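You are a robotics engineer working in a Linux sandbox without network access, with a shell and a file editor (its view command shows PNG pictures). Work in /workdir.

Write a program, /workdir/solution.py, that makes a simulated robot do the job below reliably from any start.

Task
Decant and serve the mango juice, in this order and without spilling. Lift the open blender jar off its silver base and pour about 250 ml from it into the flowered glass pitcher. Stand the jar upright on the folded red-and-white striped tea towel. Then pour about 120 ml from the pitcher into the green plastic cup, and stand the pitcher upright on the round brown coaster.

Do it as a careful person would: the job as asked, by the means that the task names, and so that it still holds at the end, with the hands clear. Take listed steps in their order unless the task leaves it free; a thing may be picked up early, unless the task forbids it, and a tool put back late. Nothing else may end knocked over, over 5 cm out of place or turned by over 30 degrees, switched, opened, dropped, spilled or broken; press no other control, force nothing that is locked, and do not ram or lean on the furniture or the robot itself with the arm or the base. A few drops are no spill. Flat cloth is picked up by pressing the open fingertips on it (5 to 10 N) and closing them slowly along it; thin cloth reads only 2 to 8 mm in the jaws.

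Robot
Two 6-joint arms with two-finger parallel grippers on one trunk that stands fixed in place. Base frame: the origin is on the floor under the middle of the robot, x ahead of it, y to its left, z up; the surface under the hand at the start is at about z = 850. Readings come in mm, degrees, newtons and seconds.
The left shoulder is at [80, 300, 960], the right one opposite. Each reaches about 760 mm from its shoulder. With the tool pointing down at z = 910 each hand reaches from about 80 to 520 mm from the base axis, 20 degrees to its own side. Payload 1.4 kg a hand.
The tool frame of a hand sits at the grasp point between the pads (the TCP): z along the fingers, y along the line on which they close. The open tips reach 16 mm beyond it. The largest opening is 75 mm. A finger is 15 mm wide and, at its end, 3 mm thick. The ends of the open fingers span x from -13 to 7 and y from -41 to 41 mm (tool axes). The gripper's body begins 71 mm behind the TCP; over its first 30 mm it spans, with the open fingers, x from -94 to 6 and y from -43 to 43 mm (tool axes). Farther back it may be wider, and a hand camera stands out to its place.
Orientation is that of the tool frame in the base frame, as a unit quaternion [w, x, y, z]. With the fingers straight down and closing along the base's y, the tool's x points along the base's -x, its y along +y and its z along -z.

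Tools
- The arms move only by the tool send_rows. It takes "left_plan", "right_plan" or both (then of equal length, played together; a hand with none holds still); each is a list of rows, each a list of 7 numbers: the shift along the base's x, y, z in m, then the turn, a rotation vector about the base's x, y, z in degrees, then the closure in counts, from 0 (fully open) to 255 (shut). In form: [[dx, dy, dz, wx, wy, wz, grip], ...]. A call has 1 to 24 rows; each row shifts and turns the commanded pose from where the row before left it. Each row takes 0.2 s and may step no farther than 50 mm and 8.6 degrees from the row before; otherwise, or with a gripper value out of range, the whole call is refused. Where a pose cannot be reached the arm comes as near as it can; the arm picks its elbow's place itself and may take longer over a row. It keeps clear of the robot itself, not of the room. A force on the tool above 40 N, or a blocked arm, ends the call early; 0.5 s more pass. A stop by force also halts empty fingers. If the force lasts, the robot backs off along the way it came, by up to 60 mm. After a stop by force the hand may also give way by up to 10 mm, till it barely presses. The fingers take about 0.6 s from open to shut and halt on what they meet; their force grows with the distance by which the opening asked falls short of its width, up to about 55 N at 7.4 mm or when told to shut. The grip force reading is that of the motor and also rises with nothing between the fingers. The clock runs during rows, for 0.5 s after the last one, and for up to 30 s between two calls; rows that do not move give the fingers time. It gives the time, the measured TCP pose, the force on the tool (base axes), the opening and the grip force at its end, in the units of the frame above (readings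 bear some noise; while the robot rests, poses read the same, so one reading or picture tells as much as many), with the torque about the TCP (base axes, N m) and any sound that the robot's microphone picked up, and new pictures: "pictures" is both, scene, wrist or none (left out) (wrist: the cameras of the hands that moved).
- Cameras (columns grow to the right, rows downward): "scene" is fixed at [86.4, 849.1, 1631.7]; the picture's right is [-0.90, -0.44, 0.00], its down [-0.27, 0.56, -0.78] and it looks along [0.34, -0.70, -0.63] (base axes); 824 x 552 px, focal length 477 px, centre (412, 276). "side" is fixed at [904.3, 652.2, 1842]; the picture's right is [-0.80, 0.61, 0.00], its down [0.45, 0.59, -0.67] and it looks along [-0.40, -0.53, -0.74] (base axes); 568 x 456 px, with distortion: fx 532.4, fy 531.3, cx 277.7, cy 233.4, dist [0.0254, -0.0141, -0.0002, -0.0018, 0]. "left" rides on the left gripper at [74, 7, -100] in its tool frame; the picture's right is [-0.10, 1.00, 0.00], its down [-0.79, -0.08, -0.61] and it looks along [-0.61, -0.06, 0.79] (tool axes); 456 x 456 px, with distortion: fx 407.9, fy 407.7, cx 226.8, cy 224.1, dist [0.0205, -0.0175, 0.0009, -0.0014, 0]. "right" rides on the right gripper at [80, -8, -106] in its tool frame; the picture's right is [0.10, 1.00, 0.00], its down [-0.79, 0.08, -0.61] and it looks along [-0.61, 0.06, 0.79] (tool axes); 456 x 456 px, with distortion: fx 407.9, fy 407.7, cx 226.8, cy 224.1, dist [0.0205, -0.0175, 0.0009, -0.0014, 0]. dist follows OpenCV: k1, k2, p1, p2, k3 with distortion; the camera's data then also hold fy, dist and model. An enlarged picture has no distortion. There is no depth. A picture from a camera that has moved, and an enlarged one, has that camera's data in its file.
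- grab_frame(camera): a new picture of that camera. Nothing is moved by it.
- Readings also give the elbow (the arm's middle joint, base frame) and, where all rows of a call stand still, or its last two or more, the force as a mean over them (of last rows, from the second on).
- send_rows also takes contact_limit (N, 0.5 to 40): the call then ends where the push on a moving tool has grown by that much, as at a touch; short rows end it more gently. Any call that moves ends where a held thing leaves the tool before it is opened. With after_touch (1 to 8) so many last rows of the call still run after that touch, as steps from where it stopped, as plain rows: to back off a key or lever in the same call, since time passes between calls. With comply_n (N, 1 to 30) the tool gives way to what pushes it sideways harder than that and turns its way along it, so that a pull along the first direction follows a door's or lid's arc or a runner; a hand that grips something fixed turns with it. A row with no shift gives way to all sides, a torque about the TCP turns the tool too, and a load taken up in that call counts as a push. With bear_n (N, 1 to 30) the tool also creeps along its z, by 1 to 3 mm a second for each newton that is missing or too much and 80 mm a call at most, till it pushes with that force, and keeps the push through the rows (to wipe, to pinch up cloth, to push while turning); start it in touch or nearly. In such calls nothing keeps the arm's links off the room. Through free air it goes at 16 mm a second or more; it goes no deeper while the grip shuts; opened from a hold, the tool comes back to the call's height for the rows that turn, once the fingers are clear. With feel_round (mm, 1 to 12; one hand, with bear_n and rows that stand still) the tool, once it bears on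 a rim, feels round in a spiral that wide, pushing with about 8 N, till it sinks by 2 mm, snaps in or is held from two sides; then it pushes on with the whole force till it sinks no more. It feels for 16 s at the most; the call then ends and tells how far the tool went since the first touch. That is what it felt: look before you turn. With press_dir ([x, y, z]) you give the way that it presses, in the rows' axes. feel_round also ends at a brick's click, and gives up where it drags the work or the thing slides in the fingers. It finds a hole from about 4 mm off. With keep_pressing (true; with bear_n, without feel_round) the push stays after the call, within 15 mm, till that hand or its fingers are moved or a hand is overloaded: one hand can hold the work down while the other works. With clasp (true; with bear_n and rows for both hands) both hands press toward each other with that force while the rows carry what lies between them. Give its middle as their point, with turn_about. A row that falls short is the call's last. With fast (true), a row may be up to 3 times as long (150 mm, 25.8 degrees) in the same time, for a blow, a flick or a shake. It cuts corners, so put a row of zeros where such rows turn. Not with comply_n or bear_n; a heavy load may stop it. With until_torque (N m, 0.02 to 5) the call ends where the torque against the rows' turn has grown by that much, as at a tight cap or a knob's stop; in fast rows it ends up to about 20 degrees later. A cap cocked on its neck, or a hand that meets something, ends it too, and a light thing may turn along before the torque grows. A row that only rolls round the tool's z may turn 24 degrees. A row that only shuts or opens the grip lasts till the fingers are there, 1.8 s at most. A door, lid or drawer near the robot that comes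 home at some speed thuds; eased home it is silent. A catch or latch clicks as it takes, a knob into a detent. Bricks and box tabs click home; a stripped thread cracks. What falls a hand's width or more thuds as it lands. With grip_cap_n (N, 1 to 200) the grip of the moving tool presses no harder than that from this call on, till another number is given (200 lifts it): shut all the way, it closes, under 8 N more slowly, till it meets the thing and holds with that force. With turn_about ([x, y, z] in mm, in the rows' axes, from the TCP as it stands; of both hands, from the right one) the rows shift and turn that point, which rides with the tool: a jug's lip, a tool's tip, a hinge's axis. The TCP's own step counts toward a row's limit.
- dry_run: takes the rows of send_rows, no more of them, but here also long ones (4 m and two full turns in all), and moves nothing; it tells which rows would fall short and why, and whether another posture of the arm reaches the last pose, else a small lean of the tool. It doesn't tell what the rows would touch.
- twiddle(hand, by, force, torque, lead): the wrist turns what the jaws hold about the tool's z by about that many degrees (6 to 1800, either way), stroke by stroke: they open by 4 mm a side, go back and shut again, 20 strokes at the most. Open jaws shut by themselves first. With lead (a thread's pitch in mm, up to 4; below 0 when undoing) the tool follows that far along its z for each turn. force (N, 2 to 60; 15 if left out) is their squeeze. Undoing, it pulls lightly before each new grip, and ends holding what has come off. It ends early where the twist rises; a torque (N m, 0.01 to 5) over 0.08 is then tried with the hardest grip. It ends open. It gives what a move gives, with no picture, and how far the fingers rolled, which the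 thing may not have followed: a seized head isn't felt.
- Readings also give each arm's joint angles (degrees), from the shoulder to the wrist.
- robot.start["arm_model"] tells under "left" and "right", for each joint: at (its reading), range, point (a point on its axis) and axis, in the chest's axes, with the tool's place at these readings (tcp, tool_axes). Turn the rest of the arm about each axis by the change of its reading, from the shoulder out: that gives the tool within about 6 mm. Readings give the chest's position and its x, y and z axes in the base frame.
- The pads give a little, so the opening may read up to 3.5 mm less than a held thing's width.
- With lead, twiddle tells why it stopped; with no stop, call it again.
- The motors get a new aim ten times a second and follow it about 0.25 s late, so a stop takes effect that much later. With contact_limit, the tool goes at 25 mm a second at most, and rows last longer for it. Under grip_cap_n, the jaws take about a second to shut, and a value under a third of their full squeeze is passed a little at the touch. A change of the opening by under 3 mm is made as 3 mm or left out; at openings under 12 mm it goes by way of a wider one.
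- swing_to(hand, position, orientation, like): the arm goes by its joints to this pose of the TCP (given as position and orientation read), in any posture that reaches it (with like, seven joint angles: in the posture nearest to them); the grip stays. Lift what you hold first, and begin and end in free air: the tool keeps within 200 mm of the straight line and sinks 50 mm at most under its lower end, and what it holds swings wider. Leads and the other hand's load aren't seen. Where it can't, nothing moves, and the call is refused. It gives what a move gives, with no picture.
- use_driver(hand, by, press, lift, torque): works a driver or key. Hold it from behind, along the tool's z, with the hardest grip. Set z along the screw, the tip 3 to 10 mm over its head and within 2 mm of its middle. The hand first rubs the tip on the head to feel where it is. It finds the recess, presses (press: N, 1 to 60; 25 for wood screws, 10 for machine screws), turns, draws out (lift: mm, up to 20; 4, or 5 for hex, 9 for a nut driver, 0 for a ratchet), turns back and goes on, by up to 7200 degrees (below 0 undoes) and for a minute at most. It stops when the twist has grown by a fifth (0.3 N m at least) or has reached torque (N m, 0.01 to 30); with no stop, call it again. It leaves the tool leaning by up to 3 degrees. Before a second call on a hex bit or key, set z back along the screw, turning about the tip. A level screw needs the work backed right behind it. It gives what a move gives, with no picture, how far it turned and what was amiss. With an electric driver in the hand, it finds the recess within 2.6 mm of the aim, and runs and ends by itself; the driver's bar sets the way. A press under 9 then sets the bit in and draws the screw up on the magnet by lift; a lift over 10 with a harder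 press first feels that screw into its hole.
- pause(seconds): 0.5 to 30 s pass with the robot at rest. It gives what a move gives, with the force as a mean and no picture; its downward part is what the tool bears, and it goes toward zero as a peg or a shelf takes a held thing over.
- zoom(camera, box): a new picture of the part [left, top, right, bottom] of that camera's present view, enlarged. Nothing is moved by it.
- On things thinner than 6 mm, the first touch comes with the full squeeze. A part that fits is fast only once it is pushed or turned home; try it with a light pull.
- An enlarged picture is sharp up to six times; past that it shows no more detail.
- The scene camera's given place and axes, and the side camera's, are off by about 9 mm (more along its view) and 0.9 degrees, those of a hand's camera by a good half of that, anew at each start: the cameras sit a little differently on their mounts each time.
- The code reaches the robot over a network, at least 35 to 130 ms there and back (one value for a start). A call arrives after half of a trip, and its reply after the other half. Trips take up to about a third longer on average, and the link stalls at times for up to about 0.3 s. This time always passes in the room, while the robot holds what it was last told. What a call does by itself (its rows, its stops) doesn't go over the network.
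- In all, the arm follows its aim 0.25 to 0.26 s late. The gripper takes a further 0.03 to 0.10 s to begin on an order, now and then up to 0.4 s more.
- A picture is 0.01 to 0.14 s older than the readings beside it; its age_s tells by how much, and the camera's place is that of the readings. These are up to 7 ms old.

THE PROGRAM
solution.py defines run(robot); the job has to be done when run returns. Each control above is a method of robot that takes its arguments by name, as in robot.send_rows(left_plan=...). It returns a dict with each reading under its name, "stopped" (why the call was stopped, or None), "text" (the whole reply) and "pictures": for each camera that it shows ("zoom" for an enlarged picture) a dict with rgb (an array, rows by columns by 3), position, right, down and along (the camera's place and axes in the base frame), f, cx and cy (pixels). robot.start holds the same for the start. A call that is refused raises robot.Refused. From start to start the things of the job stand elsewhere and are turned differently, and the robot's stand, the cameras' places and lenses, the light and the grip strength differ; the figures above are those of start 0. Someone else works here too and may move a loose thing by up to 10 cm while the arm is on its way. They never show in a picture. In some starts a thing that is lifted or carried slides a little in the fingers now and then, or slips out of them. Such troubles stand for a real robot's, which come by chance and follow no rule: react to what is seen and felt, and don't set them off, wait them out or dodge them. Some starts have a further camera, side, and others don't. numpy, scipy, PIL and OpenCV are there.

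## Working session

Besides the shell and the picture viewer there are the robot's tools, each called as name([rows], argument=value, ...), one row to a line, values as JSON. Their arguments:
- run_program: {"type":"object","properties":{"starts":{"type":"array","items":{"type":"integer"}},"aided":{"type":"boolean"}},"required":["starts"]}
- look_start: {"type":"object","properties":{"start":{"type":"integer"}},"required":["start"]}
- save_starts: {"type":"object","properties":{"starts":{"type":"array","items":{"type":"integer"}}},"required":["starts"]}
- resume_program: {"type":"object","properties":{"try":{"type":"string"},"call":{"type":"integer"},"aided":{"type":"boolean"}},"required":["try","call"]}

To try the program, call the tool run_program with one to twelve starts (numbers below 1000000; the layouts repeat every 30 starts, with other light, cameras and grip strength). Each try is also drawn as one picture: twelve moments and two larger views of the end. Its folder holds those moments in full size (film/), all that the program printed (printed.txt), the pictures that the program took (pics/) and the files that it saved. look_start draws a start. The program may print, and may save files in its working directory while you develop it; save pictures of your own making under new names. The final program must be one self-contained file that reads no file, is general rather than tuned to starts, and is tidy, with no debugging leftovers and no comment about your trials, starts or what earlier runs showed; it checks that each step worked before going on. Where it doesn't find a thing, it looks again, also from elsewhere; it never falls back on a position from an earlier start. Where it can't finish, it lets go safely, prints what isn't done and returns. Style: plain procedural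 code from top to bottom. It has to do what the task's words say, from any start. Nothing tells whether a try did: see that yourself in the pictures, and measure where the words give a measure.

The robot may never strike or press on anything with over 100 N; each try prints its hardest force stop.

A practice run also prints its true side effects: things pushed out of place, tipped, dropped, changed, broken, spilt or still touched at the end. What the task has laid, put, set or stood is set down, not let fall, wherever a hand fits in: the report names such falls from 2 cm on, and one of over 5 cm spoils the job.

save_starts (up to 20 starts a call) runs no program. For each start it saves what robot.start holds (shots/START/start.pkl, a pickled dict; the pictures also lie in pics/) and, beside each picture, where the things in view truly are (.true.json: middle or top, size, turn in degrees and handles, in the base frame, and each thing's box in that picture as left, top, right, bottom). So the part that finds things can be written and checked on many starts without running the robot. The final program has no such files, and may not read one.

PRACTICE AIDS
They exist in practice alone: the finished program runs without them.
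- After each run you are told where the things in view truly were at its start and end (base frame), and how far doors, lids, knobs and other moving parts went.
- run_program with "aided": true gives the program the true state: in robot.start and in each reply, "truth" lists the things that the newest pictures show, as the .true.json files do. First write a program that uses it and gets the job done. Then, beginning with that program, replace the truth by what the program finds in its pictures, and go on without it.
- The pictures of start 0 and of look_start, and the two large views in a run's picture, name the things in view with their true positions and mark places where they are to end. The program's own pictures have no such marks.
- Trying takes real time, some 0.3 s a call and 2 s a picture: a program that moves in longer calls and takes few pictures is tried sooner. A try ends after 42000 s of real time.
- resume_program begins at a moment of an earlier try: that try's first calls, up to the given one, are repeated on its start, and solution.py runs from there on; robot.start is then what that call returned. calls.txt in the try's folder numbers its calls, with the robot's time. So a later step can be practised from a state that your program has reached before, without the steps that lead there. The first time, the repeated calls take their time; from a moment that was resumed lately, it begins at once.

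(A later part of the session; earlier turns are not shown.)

View /workdir/v/m.jpg

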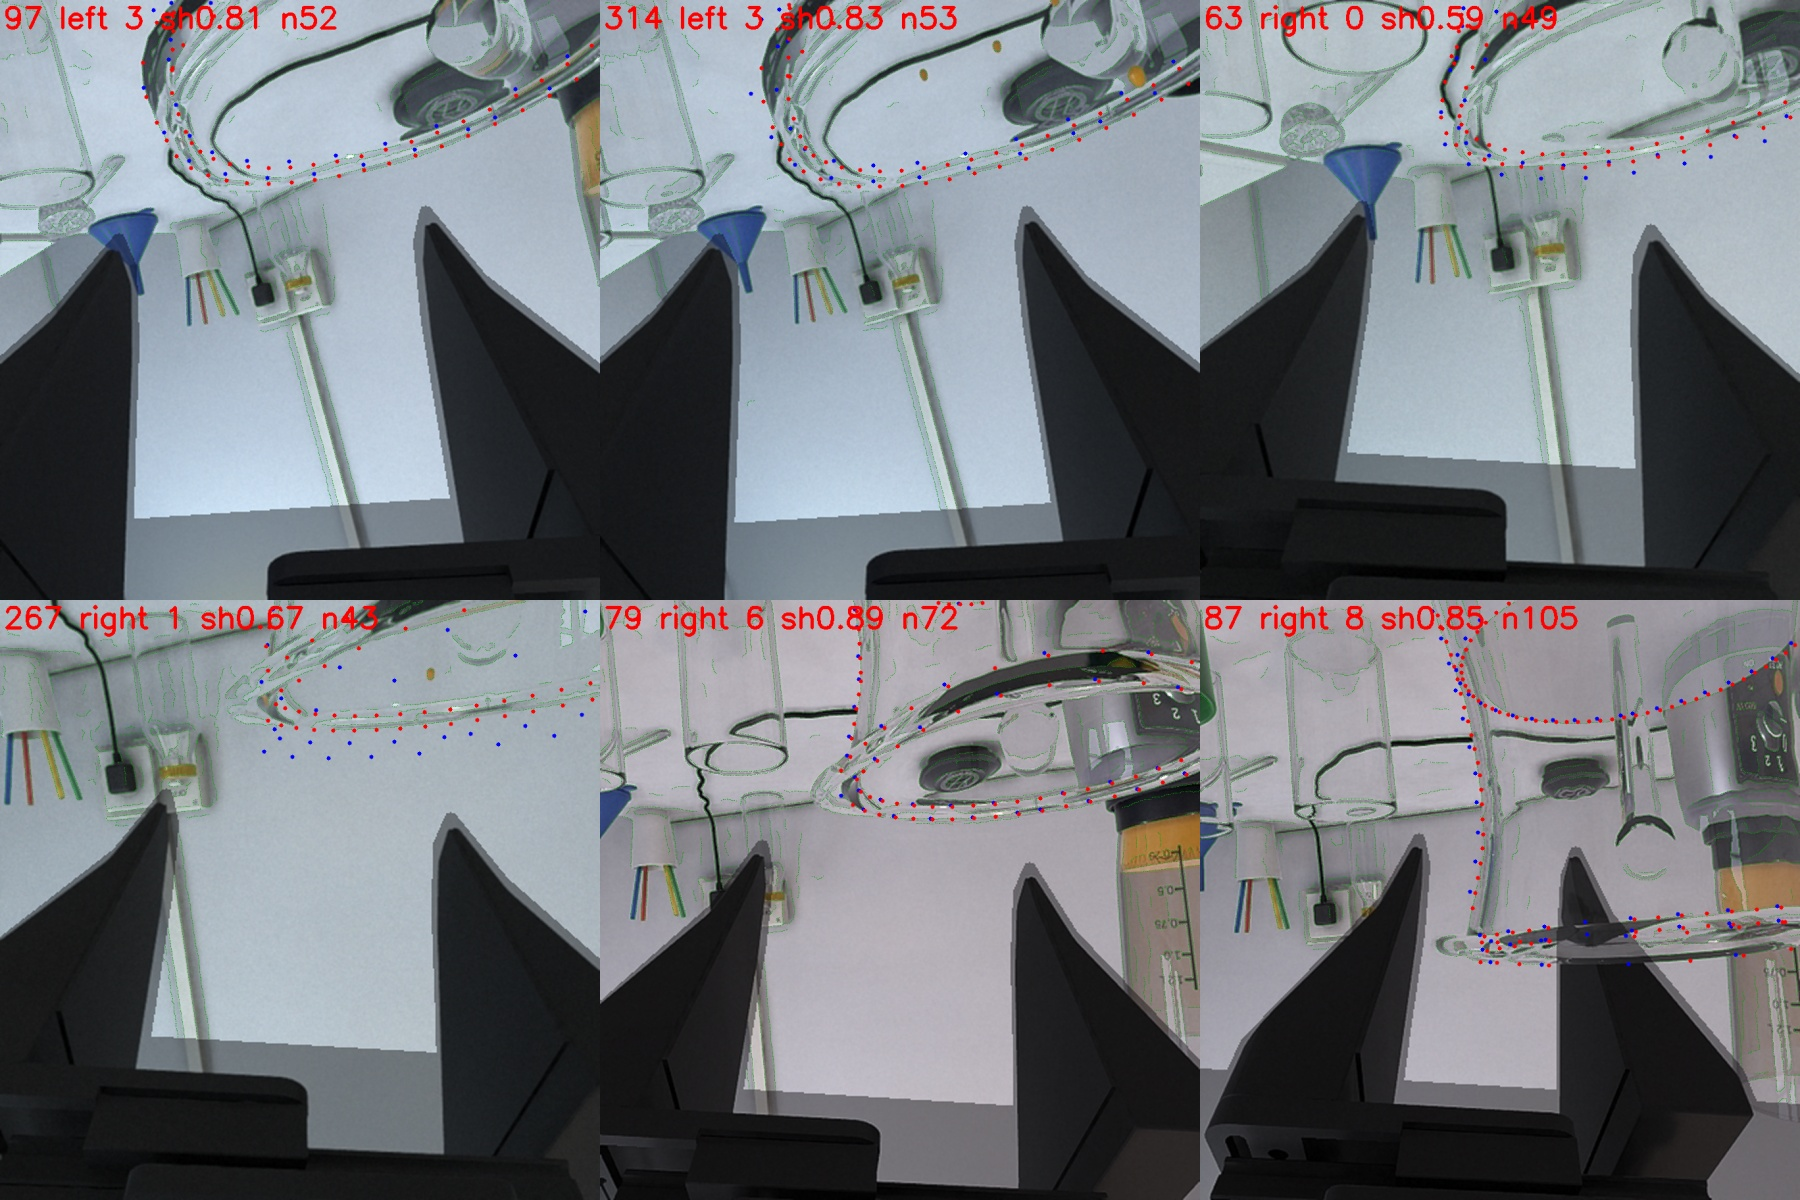

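```bash
cd /workdir && ls && wc -l src/*.py && cat mk2.sh && cat src/a_geo.py src/b_shapes.py
```

```text
__pycache__
dev
mk.sh
mk2.sh
mont.py
pics
pr.sh
runs
shots
solution.py
src
start0
tab.py
v
  208 src/a_geo.py
  129 src/b_shapes.py
  131 src/c_know.py
  121 src/d_move.py
  280 src/e_plan.py
  121 src/f_view.py
  463 src/g_see.py
   52 src/g_tell.py
  561 src/h_task.py
 2066 total
#!/bin/bash
# mk2.sh [extra dev files]: development build with logging
cd /workdir; cat src/[a-h]_*.py "$@" dev/dbg.py > solution.py
"""Decant juice from the blender jar into the pitcher, then serve a cup of it.

Lengths are in mm, angles in degrees, forces in N and volumes in ml.  Poses are 4 x 4
matrices; most functions take whole arrays of them.  A thing's frame has its origin under
the middle of its foot, z along its axis and x toward its handle.
"""
import cv2
import numpy as np
from scipy.spatial import cKDTree
from scipy.spatial.transform import Rotation

JAR_POUR = 250.0
CUP_POUR = 120.0
COUNTER = 850.0
HANDS = {"left": 1.0, "right": -1.0}
OTHER = {"left": "right", "right": "left"}
UP = np.array([0.0, 0.0, 1.0])

S = {}      # what the program knows and has commanded; filled by run()


class GiveUp(Exception):
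    """A step cannot be done safely."""


class Stopped(GiveUp):
    """An arm has met something."""


class Slipped(GiveUp):
    """A vessel has left the jaws."""


# ---------------------------------------------------------------- poses

def shift(x=0.0, y=0.0, z=0.0):
    xyz = np.stack(np.broadcast_arrays(x, y, z), -1)
    T = np.tile(np.eye(4), xyz.shape[:-1] + (1, 1))
    T[..., :3, 3] = xyz
    return T


def turn(axis, angle):
    a = np.radians(angle)
    i, j = ("xyz".index(axis) + 1) % 3, ("xyz".index(axis) + 2) % 3
    T = np.tile(np.eye(4), np.shape(a) + (1, 1))
    T[..., i, i] = T[..., j, j] = np.cos(a)
    T[..., j, i], T[..., i, j] = np.sin(a), -np.sin(a)
    return T


def inv(T):
    return np.linalg.inv(T)


def place(T):
    return T[..., :3, 3]


def carry(T, points):
    """Points (n, 3) of the frame T, in the outer frame."""
    return np.asarray(points, float) @ np.swapaxes(T[..., :3, :3], -1, -2) + T[..., None, :3, 3]


def nudge(T, d):
    """T shifted by d[:3] and turned about its own origin by the rotation vector d[3:]."""
    d = np.asarray(d, float)
    R = Rotation.from_rotvec(np.radians(d[..., 3:]).reshape(-1, 3)).as_matrix()
    out = shift(*np.moveaxis(place(T) + d[..., :3], -1, 0))
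    out[..., :3, :3] = R.reshape(d.shape[:-1] + (3, 3)) @ T[..., :3, :3]
    return out


def between(A, B):
    """The d for which nudge(A, d) is B."""
    R = B[..., :3, :3] @ np.swapaxes(A[..., :3, :3], -1, -2)
    w = Rotation.from_matrix(R.reshape(-1, 3, 3)).as_rotvec().reshape(R.shape[:-1])
    return np.concatenate([place(B) - place(A), np.degrees(w)], -1)


def blend(A, B, n=12):
    return nudge(A, np.linspace(0, 1, n)[:, None] * between(A, B))


def size(v):
    return np.linalg.norm(v, axis=-1)


def unit(v):
    return v / np.maximum(size(v), 1e-9)[..., None]


def yaw_of(T):
    return np.degrees(np.arctan2(T[..., 1, 0], T[..., 0, 0]))


def tilt_of(T):
    return np.degrees(np.arccos(np.clip(T[..., 2, 2], -1, 1)))


def upright(point, yaw):
    return shift(*np.moveaxis(np.asarray(point, float), -1, 0)) @ turn("z", yaw)


def ring(r, z, n=12):
    a = np.arange(n) * 2 * np.pi / n
    return np.stack([r * np.cos(a), r * np.sin(a), np.full(n, float(z))], -1)


def together(*balls):
    """Several sets of balls (centres, radii) as one."""
    return tuple(np.concatenate(part) for part in zip(*balls))


def grid(*values):
    return [v.ravel() for v in np.meshgrid(*values, indexing="ij")]


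def pointing(yaw, pitch):
    """The tool with its fingers toward yaw and pitch below level, its camera underneath."""
    return turn("z", yaw) @ turn("y", 90.0 + np.asarray(pitch))


# ---------------------------------------------------------------- the arms

ARM_ROOT = np.array([60.0, 300.0, 960.0])
SHOULDER, UPPER_ARM, FOREARM, WRIST = 20.0, 264.0, 252.3, 74.0
WRIST_IN_TOOL = np.array([-43.7, 0.0, -166.4])
ELBOW_STRAIGHT = 13.76
JOINT_LOW = np.array([-148, -88, -90, -88, 2, -118.0])
JOINT_HIGH = np.array([173, 118, 175, 88, 178, 118.0])
STIFFNESS = np.radians([80, 80, 80, 10, 10, 10.0]) * 1000      # N mm per degree
FRICTION = np.array([0.12, 0.4, 0.5, 0.42, 0.3, 0.3])          # degrees of lag
FRICTION_PER_SAG = np.array([0, 0.09, 0.07, 0.025, 0.025, 0.015])
NO_LOAD = np.zeros(4)       # a load is (weight * its place in the tool frame, weight)

# Balls (x, y, z, radius) round the hand in the tool frame: fingers, body, wrist and camera.
HAND_BALLS = np.array([
    [-5, 0, -4, 30], [-18, 30, -52, 36], [-18, -30, -52, 36], [-22, 0, -86, 46],
    [-66, 0, -86, 46], [-44, 0, -128, 38], [-44, 0, -166, 44], [12, 0, -130, 14],
    [45, 0, -120, 14], [78, 0, -110, 22.0]])


def joints_for(hand, T):
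    """Joint angles for a tool pose; beyond reach, the elbow's angle falls under straight."""
    s = HANDS[hand]
    x, y, z = T[..., :3, 0], T[..., :3, 1], T[..., :3, 2]
    d = carry(T, WRIST_IN_TOOL[None])[..., 0, :] - ARM_ROOT * [1, s, 1]
    swing = np.arctan2(d[..., 1], d[..., 0])
    out = np.stack([np.cos(swing), np.sin(swing), 0 * swing], -1)
    pitch = np.arctan2((z * out).sum(-1), z[..., 2])
    pitch = np.where(pitch < -1.0, pitch + 2 * np.pi, pitch)
    r = np.hypot(d[..., 0], d[..., 1]) - SHOULDER - WRIST * np.sin(pitch)
    h = d[..., 2] - WRIST * np.cos(pitch)
    c = (r * r + h * h - UPPER_ARM ** 2 - FOREARM ** 2) / (2 * UPPER_ARM * FOREARM)
    elbow = np.arccos(np.clip(c, -1, 1)) - np.maximum(c - 1, 0)
    q2 = np.arctan2(r, h) - np.arctan2(FOREARM * np.sin(elbow), UPPER_ARM + FOREARM * np.cos(elbow))
    q3 = elbow + np.radians(ELBOW_STRAIGHT)
    q5 = np.pi / 2 + s * np.arcsin(np.clip((z * np.cross(UP, out)).sum(-1), -1, 1))
    under = out * np.cos(pitch)[..., None] - UP * np.sin(pitch)[..., None]
    q6 = s * np.arctan2((under * y).sum(-1), (under * x).sum(-1))
    return np.degrees(np.stack([-s * swing, q2, q3, pitch - q2 - q3, q5, q6], -1))


def arm_frames(hand, q):
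    """The frames of the six joints and of the tool."""
    s = HANDS[hand]
    root = shift(*(ARM_ROOT * [1, s, 1])) @ turn("z", -s * q[..., 0])
    shoulder = root @ shift(SHOULDER) @ turn("y", q[..., 1])
    elbow = shoulder @ shift(z=UPPER_ARM) @ turn("y", q[..., 2] - ELBOW_STRAIGHT)
    pitch = elbow @ shift(z=FOREARM) @ turn("y", q[..., 3] + ELBOW_STRAIGHT)
    yaw = pitch @ shift(z=WRIST) @ turn("x", -s * (q[..., 4] - 90))
    roll = yaw @ turn("z", -s * q[..., 5])
    return root, shoulder, elbow, pitch, yaw, roll, roll @ shift(*-WRIST_IN_TOOL)


def tool_at(hand, q):
    return arm_frames(hand, q)[-1]


def sag(hand, q, load):
    """How far each joint must be commanded beyond its aim to bear a load."""
    s = HANDS[hand]
    *frames, tool = arm_frames(hand, q)
    moment = (tool[..., :3, :] @ load[..., None])[..., 0]
    torques = [sign * (F[..., :3, axis] * np.cross(moment - load[..., 3:] * place(F), UP)).sum(-1)
               for F, axis, sign in zip(frames, (2, 1, 1, 1, 0, 2), (-s, 1, 1, 1, -s, -s))]
    return np.stack(torques, -1) / STIFFNESS


def joint_room(hand, q, load=NO_LOAD):
    """Degrees left to the joint limits with this load, or the reach left in steps of 1.5 mm."""
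    q = q - S["pose"][hand]
    both = np.stack([q, q + sag(hand, q, load)]) if load[3] else q[None]
    bend = q[..., 2] - ELBOW_STRAIGHT
    reach = np.where(bend > 0, bend ** 2 / 51, bend / 0.44)
    return np.minimum(np.minimum(both - JOINT_LOW, JOINT_HIGH - both).min((0, -1)), reach / 1.5)


def arm_balls(hand, q):
    """Centres and radii of balls that cover the hand and the arm."""
    _, shoulder, elbow, pitch, _, _, tool = arm_frames(hand, q)
    along = np.array([0.25, 0.5, 0.75, 1.0])[:, None] * UP
    centres = [carry(tool, HAND_BALLS[:, :3]), carry(pitch, [[0, 0, 37], [-58, 0, 68]]),
               carry(elbow, along * FOREARM), carry(shoulder, along * UPPER_ARM)]
    return np.concatenate(centres, -2), np.r_[HAND_BALLS[:, 3], 42, 42, 46, 36, 34, 42, 42, 42, 42, 50]


# ---------------------------------------------------------------- the things

# Upright cones (x, bottom z, top z, bottom radius, top radius) that cover each thing.
BULK = {
    "jar": [(0, 0, 232, 53, 64), (82, 55, 232, 16, 16), (104, 55, 232, 15, 15)],
    "pitcher": [(0, 0, 165, 70, 42), (0, 165, 216, 42, 49), (-48, 195, 216, 8, 12),
                (66, 180, 207, 14, 14), (91, 100, 200, 11, 11)],
    "cup": [(0, 0, 100, 29, 38)],
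    "glass": [(0, 0, 125, 35, 35)],
    "blender": [(0, 0, 112, 110, 110), (0, 112, 165, 98, 62)],
    "towel": [(0, 0, 17, 100, 100)],
    "coaster": [(0, 0, 6, 50, 50)],
}
HEIGHT = {name: max(cone[2] for cone in cones) for name, cones in BULK.items()}
# Balls (z, radius) that stand for a thing where it hides another.
SCREEN = {
    "jar": [(35, 54), (85, 56), (135, 56), (185, 58)],
    "pitcher": [(35, 66), (95, 55), (160, 42)],
    "cup": [(28, 30), (50, 31), (72, 33)],
    "blender": [(50, 85), (90, 85), (115, 75)],
}
FLAT = ("towel", "coaster")
JAR_SEAT = 150.0        # the jar's foot above the foot of the blender

# The inside of each vessel as (radius, z), the tip of its spout, and its weight and centre.
INSIDE = {
    "jar": [(50, 33), (52, 74), (56, 167), (59.5, 232)],
    "pitcher": [(56, 5), (62, 10), (64, 18), (64.5, 28), (63, 40), (53, 92), (43.5, 137), (39.3, 167),
                (40, 187), (45, 205), (48, 214)],
    "cup": [(26, 3), (35, 100)],
}
LIP = {"jar": np.array([-66.0, 0, 232]), "pitcher": np.array([-59.0, 0, 216])}
EMPTY = {"jar": (6.7, [12, 0, 78]), "pitcher": (8.2, [8, 0, 95])}
JUICE_WEIGHT = 0.0103

# Where the lip is held while tilting: (tilt, distance back from the mouth, height over it).
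POUR_PATH = {
    "jar": np.array([(0, 110, 170), (30, 70, 145), (50, 30, 98), (60, 10, 70), (70, 4, 48),
                     (80, 4, 33), (95, 4, 26)]),
    "pitcher": np.array([(0, 60, 260), (30, 50, 235), (50, 30, 180), (70, 8, 92), (80, 4, 48),
                         (88, 4, 32), (105, 4, 30)]),
}


def skin(name):
    """Points on the outside of a thing."""
    rings = [ring(r0 + (r1 - r0) * t, z0 + (z1 - z0) * t, 10 if r0 > 20 else 2) + [x, 0, 0]
             for x, z0, z1, r0, r1 in BULK[name] for t in np.linspace(0, 1, 2 + (z1 - z0) // 80)]
    return np.concatenate(rings)


def inner_radius(name, z):
    r, zs = np.array(INSIDE[name], float).T
    return np.interp(z, zs, r, left=0)


def volume_under(name, level):
    z = np.linspace(INSIDE[name][0][1], max(level, INSIDE[name][0][1]), 60)
    return np.pi * np.mean(inner_radius(name, z) ** 2) * (z[-1] - z[0]) / 1000


def level_of(name, volume):
    z = np.linspace(INSIDE[name][0][1], HEIGHT[name], 60)
    return np.interp(volume, [volume_under(name, level) for level in z], z)


def cells(name, tilt):
    """Millilitre by millilitre, the inside of a tilted vessel from its lowest place up."""
    x, z = grid(np.arange(-69, 70, 2.0), np.arange(1, HEIGHT[name], 2.0))
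    ml = 2 * np.sqrt(np.maximum(inner_radius(name, z) ** 2 - x * x, 0)) * 4 / 1000
    height = x * np.sin(np.radians(tilt)) + z * np.cos(np.radians(tilt))
    order = np.argsort(np.where(ml > 0, height, np.inf))[:np.count_nonzero(ml)]
    return np.stack([x, 0 * x, z], -1)[order], height[order], ml[order]


def kept_at(name, tilt):
    """What a vessel can still hold at this tilt."""
    _, height, ml = cells(name, tilt)
    r, z = np.array(INSIDE[name][1:], float).T
    brink = (z * np.cos(np.radians(tilt)) - r * np.sin(np.radians(tilt)))[z > 150].max()
    return ml[height < brink].sum()


def tilt_keeping(name, volume):
    tilts = np.arange(100, 30, -2.0)
    return np.interp(volume, [kept_at(name, t) for t in tilts], tilts)


def load_of(name, grasp, tilt=0.0):
    """The load on a tool that holds the vessel at the pose grasp of the vessel's frame."""
    weight, centre = EMPTY[name]
    points, _, ml = cells(name, tilt)
    juice = JUICE_WEIGHT * ml * (np.cumsum(ml) <= S["juice"][name])
    return inv(grasp) @ np.r_[weight * np.array(centre) + juice @ points, weight + juice.sum()]


def handle_grasps(name):
    """Tool poses across the handle, from either side: the jaws close toward the vessel."""
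    if name == "jar":
        side, pitch, z = grid([-90, 90], [-20, -15, -11, -8, -4, 0, 5], [108, 134])
        return shift(101 + 0.04 * z, 0, z) @ turn("y", 2.3) @ pointing(side, pitch) @ shift(z=8)
    side, pitch = grid([-90, 90], [0, 5, 10, 15, 20])
    z = np.interp(pitch, [0, 10, 20], [126, 120, 108])      # the finger stays under the handle's arch
    return shift(85 + 0.06 * z, 0, z) @ turn("y", 3) @ pointing(side, pitch) @ shift(z=18)


def rim_grasps():
    """Tool poses that pinch the pitcher's rim lengthwise, away from its spout and handle."""
    spot, side, pitch = grid([-130, -110, -90, -70, -50, 50, 70, 90, 110, 130], [-1, 1], [20, 30, 40])
    lean = turn("z", spot) @ shift(40, 8 * side, 204) @ turn("y", 10)
    return lean @ pointing(90 * side, pitch)


def pouring(name, mouth, yaw, tilt):
    """The pose of a vessel at this tilt on its way to pour into the given mouth."""
    tilts, back, height = POUR_PATH[name].T
    lip = shift(np.interp(tilt, tilts, back), 0, np.interp(tilt, tilts, height))
    return upright(mouth, yaw) @ lip @ turn("y", -np.asarray(tilt)) @ shift(*-LIP[name])


def top_of(name):
    return place(located(name)) + HEIGHT[name] * UP


def foot_height(name):
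    """The height of a vessel's lowest point."""
    return carry(located(name), ring(55, 0))[:, 2].min()
```

```bash
cd /workdir && cat src/c_know.py src/d_move.py
```

```text
# ---------------------------------------------------------------- what is known, and how well
#
# One Kalman filter holds the poses of the things and of the cameras, and the offsets of the
# joints from their readings.  A hand's camera and a held vessel hang on that hand.

OFFSET_SPREAD = np.array([0.8, 1.5, 1.7, 2.5, 1.5, 2.4])


def spread(mm, degrees):
    """The covariance of a pose with these standard deviations."""
    return np.diag(np.r_[np.broadcast_to(mm, 3), np.broadcast_to(degrees, 3)] ** 2.0)


def standing_spread(mm, yaw):
    return spread([mm, mm, 0.5], [0.15, 0.15, yaw])


def grip_spread(name, mm, degrees):
    """The covariance of a held vessel that shifts and turns about the grasp point."""
    T = S["pose"][name]
    A = between(T, nudge(np.eye(4), 0.01 * np.eye(6)) @ T).T / 0.01
    return A @ spread(mm, degrees) @ A.T


def block(name):
    k = 6 * S["order"].index(name)
    return slice(k, k + 6)


def believe(name, value, cov, parent=None):
    """Start a pose, or an arm's offsets, afresh."""
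    if name not in S["order"]:
        S["order"].append(name)
        S["cov"] = np.pad(S["cov"], (0, 6))
    S["pose"][name], S["parent"][name] = value, parent
    S["cov"][block(name)] = S["cov"][:, block(name)] = 0
    doubt(name, cov)


def doubt(name, cov):
    S["cov"][block(name), block(name)] += cov


def posture(hand):
    """The true angles of an arm's joints."""
    return S["read"][hand] + S["pose"][hand]


def located(name, dx=None):
    """The pose of a tool, camera or thing, optionally for a change dx of the filter's state."""
    if name is None:
        return np.eye(4)
    d = np.zeros(6) if dx is None else dx[..., block(name)]
    if name in HANDS:
        return tool_at(name, posture(name) + d)
    return located(S["parent"][name], dx) @ nudge(S["pose"][name], d)


def seen_from(frame, name):
    """A pose in another frame, and its derivative by the filter's state."""
    dx = np.eye(len(S["cov"])) * 0.01
    T = inv(located(frame)) @ located(name)
    return T, between(T, inv(located(frame, dx)) @ located(name, dx)).T / 0.01


def hang(name, parent):
    """Let a thing move with a hand from now on, or with none."""
    T, H = seen_from(parent, name)
    F = np.eye(len(S["cov"]))
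    F[block(name)] = H
    S["cov"], S["pose"][name], S["parent"][name] = F @ S["cov"] @ F.T, T, parent


def correct(H, residual, noise):
    """Take in the measurement H dx = residual, which has the covariance noise."""
    P = S["cov"]
    gain = np.linalg.solve(H @ P @ H.T + noise, H @ P).T
    P = P - gain @ H @ P
    S["cov"], dx = (P + P.T) / 2, gain @ residual
    for name in S["order"]:
        if name in HANDS:
            S["pose"][name] = S["pose"][name] + dx[block(name)]
            S[name]["aim"] = S[name]["aim"] + dx[block(name)]
        else:
            S["pose"][name] = nudge(S["pose"][name], dx[block(name)])


def camera_pose(picture):
    T = shift(*picture["position"])
    axes = np.array([picture["right"], picture["down"], picture["along"]], float).T
    T[:3, :3] = Rotation.from_matrix(axes).as_matrix()
    return T


def reading(reply, hand):
    w, x, y, z = reply[hand + "_orientation"]
    T = shift(*reply[hand + "_position"])
    T[:3, :3] = Rotation.from_quat([x, y, z, w]).as_matrix()
    return T


def take_readings(reply):
    """Follow the arms' readings; play in the joints and in the grip adds doubt as they move."""
    read = {hand: np.delete(reply[hand + "_joint angles"], 2) for hand in HANDS}
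    for hand in HANDS:
        moved = np.minimum(np.abs(read[hand] - S["read"][hand]).max() / 15, 1)
        doubt(hand, np.diag((0.12 * OFFSET_SPREAD) ** 2) * moved)
        if S[hand]["holds"]:
            doubt(S[hand]["holds"], grip_spread(S[hand]["holds"], 0.8, 0.6) * moved)
        S[hand].update(width=reply[hand + "_gripper_width"], squeeze=reply[hand + "_grip_force"])
    S["read"] = read


def begin(robot):
    start = robot.start
    S.clear()
    S.update(robot=robot, random=np.random.default_rng(1), pose={}, parent={}, order=[], cov=np.zeros((0, 0)),
             found=[], lens={}, done=0, clutter=UNSURVEYED, juice={"jar": 325.0, "pitcher": 0.0, "cup": 0.0},
             read={hand: np.delete(start[hand + "_joint angles"], 2) for hand in HANDS})
    for hand in HANDS:
        S[hand] = dict(aim=S["read"][hand], command=reading(start, hand), trim=np.zeros(6), lag=np.zeros(6),
                       load=NO_LOAD, holds=None, gripped=0.0, opening=75.0, width=75.0, options={})
        believe(hand, np.zeros(6), np.diag(OFFSET_SPREAD ** 2))
    for camera, picture in start["pictures"].items():
        S["lens"][camera] = dict(picture, size=np.array(picture["rgb"].shape[1::-1]), white=white_of(picture["rgb"]))
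        if camera in HANDS:
            believe(camera + " camera", inv(reading(start, camera)) @ camera_pose(picture), spread(4.5, 0.35), camera)
        else:
            believe(camera + " camera", camera_pose(picture), spread(8.0, 0.7))


# ---------------------------------------------------------------- moving a soft arm

def rows_for(hand, postures, loads):
    """Rows that command the postures, each beyond its aim by the sag and the friction."""
    arm, rows = S[hand], []
    grip = int(round(255 * (1 - arm["opening"] / 75)))
    for q, load in zip(postures, loads):
        arm["lag"] = np.clip(arm["lag"] + 8 * (q - arm["aim"]), -1, 1)
        bend = sag(hand, q, load)
        lead = (FRICTION + FRICTION_PER_SAG * np.abs(bend)) * arm["lag"]
        command = tool_at(hand, np.clip(q - S["pose"][hand] + bend + lead + arm["trim"], JOINT_LOW, JOINT_HIGH))
        step = between(arm["command"], command)
        parts = int(max(size(step[:3]) / 49, size(step[3:]) / 8.5)) + 1
        rows += [[*map(float, step / parts * [0.001, 0.001, 0.001, 1, 1, 1]), grip]] * parts
        arm.update(aim=q, load=load, command=command)
    return rows


def play(hand, postures, loads):
    """Command the postures; gives why the arm stopped, if it did."""
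    arm, rows = S[hand], rows_for(hand, postures, loads)
    for k in range(0, len(rows), 24):
        reply = S["robot"].send_rows(**{hand + "_plan": rows[k:k + 24]}, **arm["options"])
        arm["options"] = {}
        take_readings(reply)
        if reply["stopped"]:
            arm.update(aim=posture(hand), command=reading(reply, hand))
            return reply["stopped"]
    return None


def bear_again(hand, postures):
    """A stop among these postures has taken away the lead for the sag: give it back bit by bit."""
    arm, load = S[hand], S[hand]["load"]
    q = postures[np.argmin(size(postures - posture(hand) - sag(hand, posture(hand), load)))]
    for _ in range(3):
        relax(hand)
        arm.update(aim=q, command=tool_at(hand, q - S["pose"][hand]))
        if not any(play(hand, [q] * 3, [share * load] * 3) for share in (0.25, 0.5, 0.75, 1)):
            break
    relax(hand)
    rows_for(hand, [arm["aim"]], [load])


def send(hand, postures, loads):
    """Command the postures, and check that the arm went on and that it still holds its vessel."""
    arm = S[hand]
    stopped = play(hand, postures, loads)
    if arm["holds"] and not stopped and arm["squeeze"] < 10:        # the jaws have given way: shut them again
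        stopped = play(hand, [arm["aim"]] * 4, [arm["load"]] * 4)
    if arm["holds"] and arm["width"] < 0.4 * arm["gripped"]:
        raise Slipped(f"the {arm['holds']} slipped out of the {hand} hand")
    if stopped:
        if arm["holds"]:
            bear_again(hand, postures)
        raise Stopped(f"the {hand} arm was {stopped}")


def follow(hand, path, pace=1.0, load=None, rows=2):
    """Ease along a path of postures, while the load changes to the given one."""
    arm = S[hand]
    path = np.vstack([arm["aim"], path])
    tools = tool_at(hand, path)
    steps = between(tools[:-1], tools[1:])
    lengths = [size(steps[:, :3]) / 22, size(steps[:, 3:]) / 4, abs(np.diff(path, axis=0)).max(-1) / 5]
    way = np.r_[0, np.cumsum(np.max(lengths, 0) / pace + 1e-6)]
    calls = int(way[-1] / 22) + 1
    rows = max(int(way[-1] / calls) + 2, rows)
    t = np.linspace(0, 1, rows + 1)[1:]
    first, last = arm["load"], arm["load"] if load is None else load
    for k in range(calls):
        share = (k + t - 0.4 * np.sin(2 * np.pi * t) / (2 * np.pi)) / calls
        postures = np.stack([np.interp(share * way[-1], way, joint) for joint in path.T], -1)
        send(hand, postures, first + share[:, None] * (last - first))


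def aimed(hand):
    return tool_at(hand, S[hand]["aim"])


def slide(hand, tools, **how):
    """Move the tool through the given poses on straight lines."""
    corners = np.concatenate([aimed(hand)[None], tools.reshape(-1, 4, 4)])
    line = np.concatenate([blend(A, B, 7)[1:] for A, B in zip(corners, corners[1:])])
    follow(hand, joints_for(hand, line), **how)


def go(hand, path):
    follow(hand, path, 0.9 if S[hand]["holds"] else 1.4)


def travel(hand, T):
    """Take the tool to the pose T, round whatever is in the way."""
    go(hand, route(hand, joints_for(hand, T)))


def settle(hand, mm=1.5):
    """Trim the command until the arm is where it aims."""
    arm = S[hand]
    for _ in range(3):
        off = between(located(hand), aimed(hand))
        if size(off[:3]) < mm and size(off[3:]) < 0.4 * mm:
            return
        arm["trim"] = np.clip(arm["trim"] + 0.7 * (arm["aim"] - posture(hand)), -6, 6)
        follow(hand, arm["aim"])


def relax(hand):
    """Aim at where the arm is, so that it pushes no more than its load needs."""
    S[hand].update(aim=posture(hand), trim=np.zeros(6), lag=np.zeros(6))


def set_jaws(hand, opening):
    S[hand]["opening"] = opening
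    follow(hand, S[hand]["aim"], rows=5)


def wait(seconds):
    take_readings(S["robot"].pause(seconds=seconds))
```

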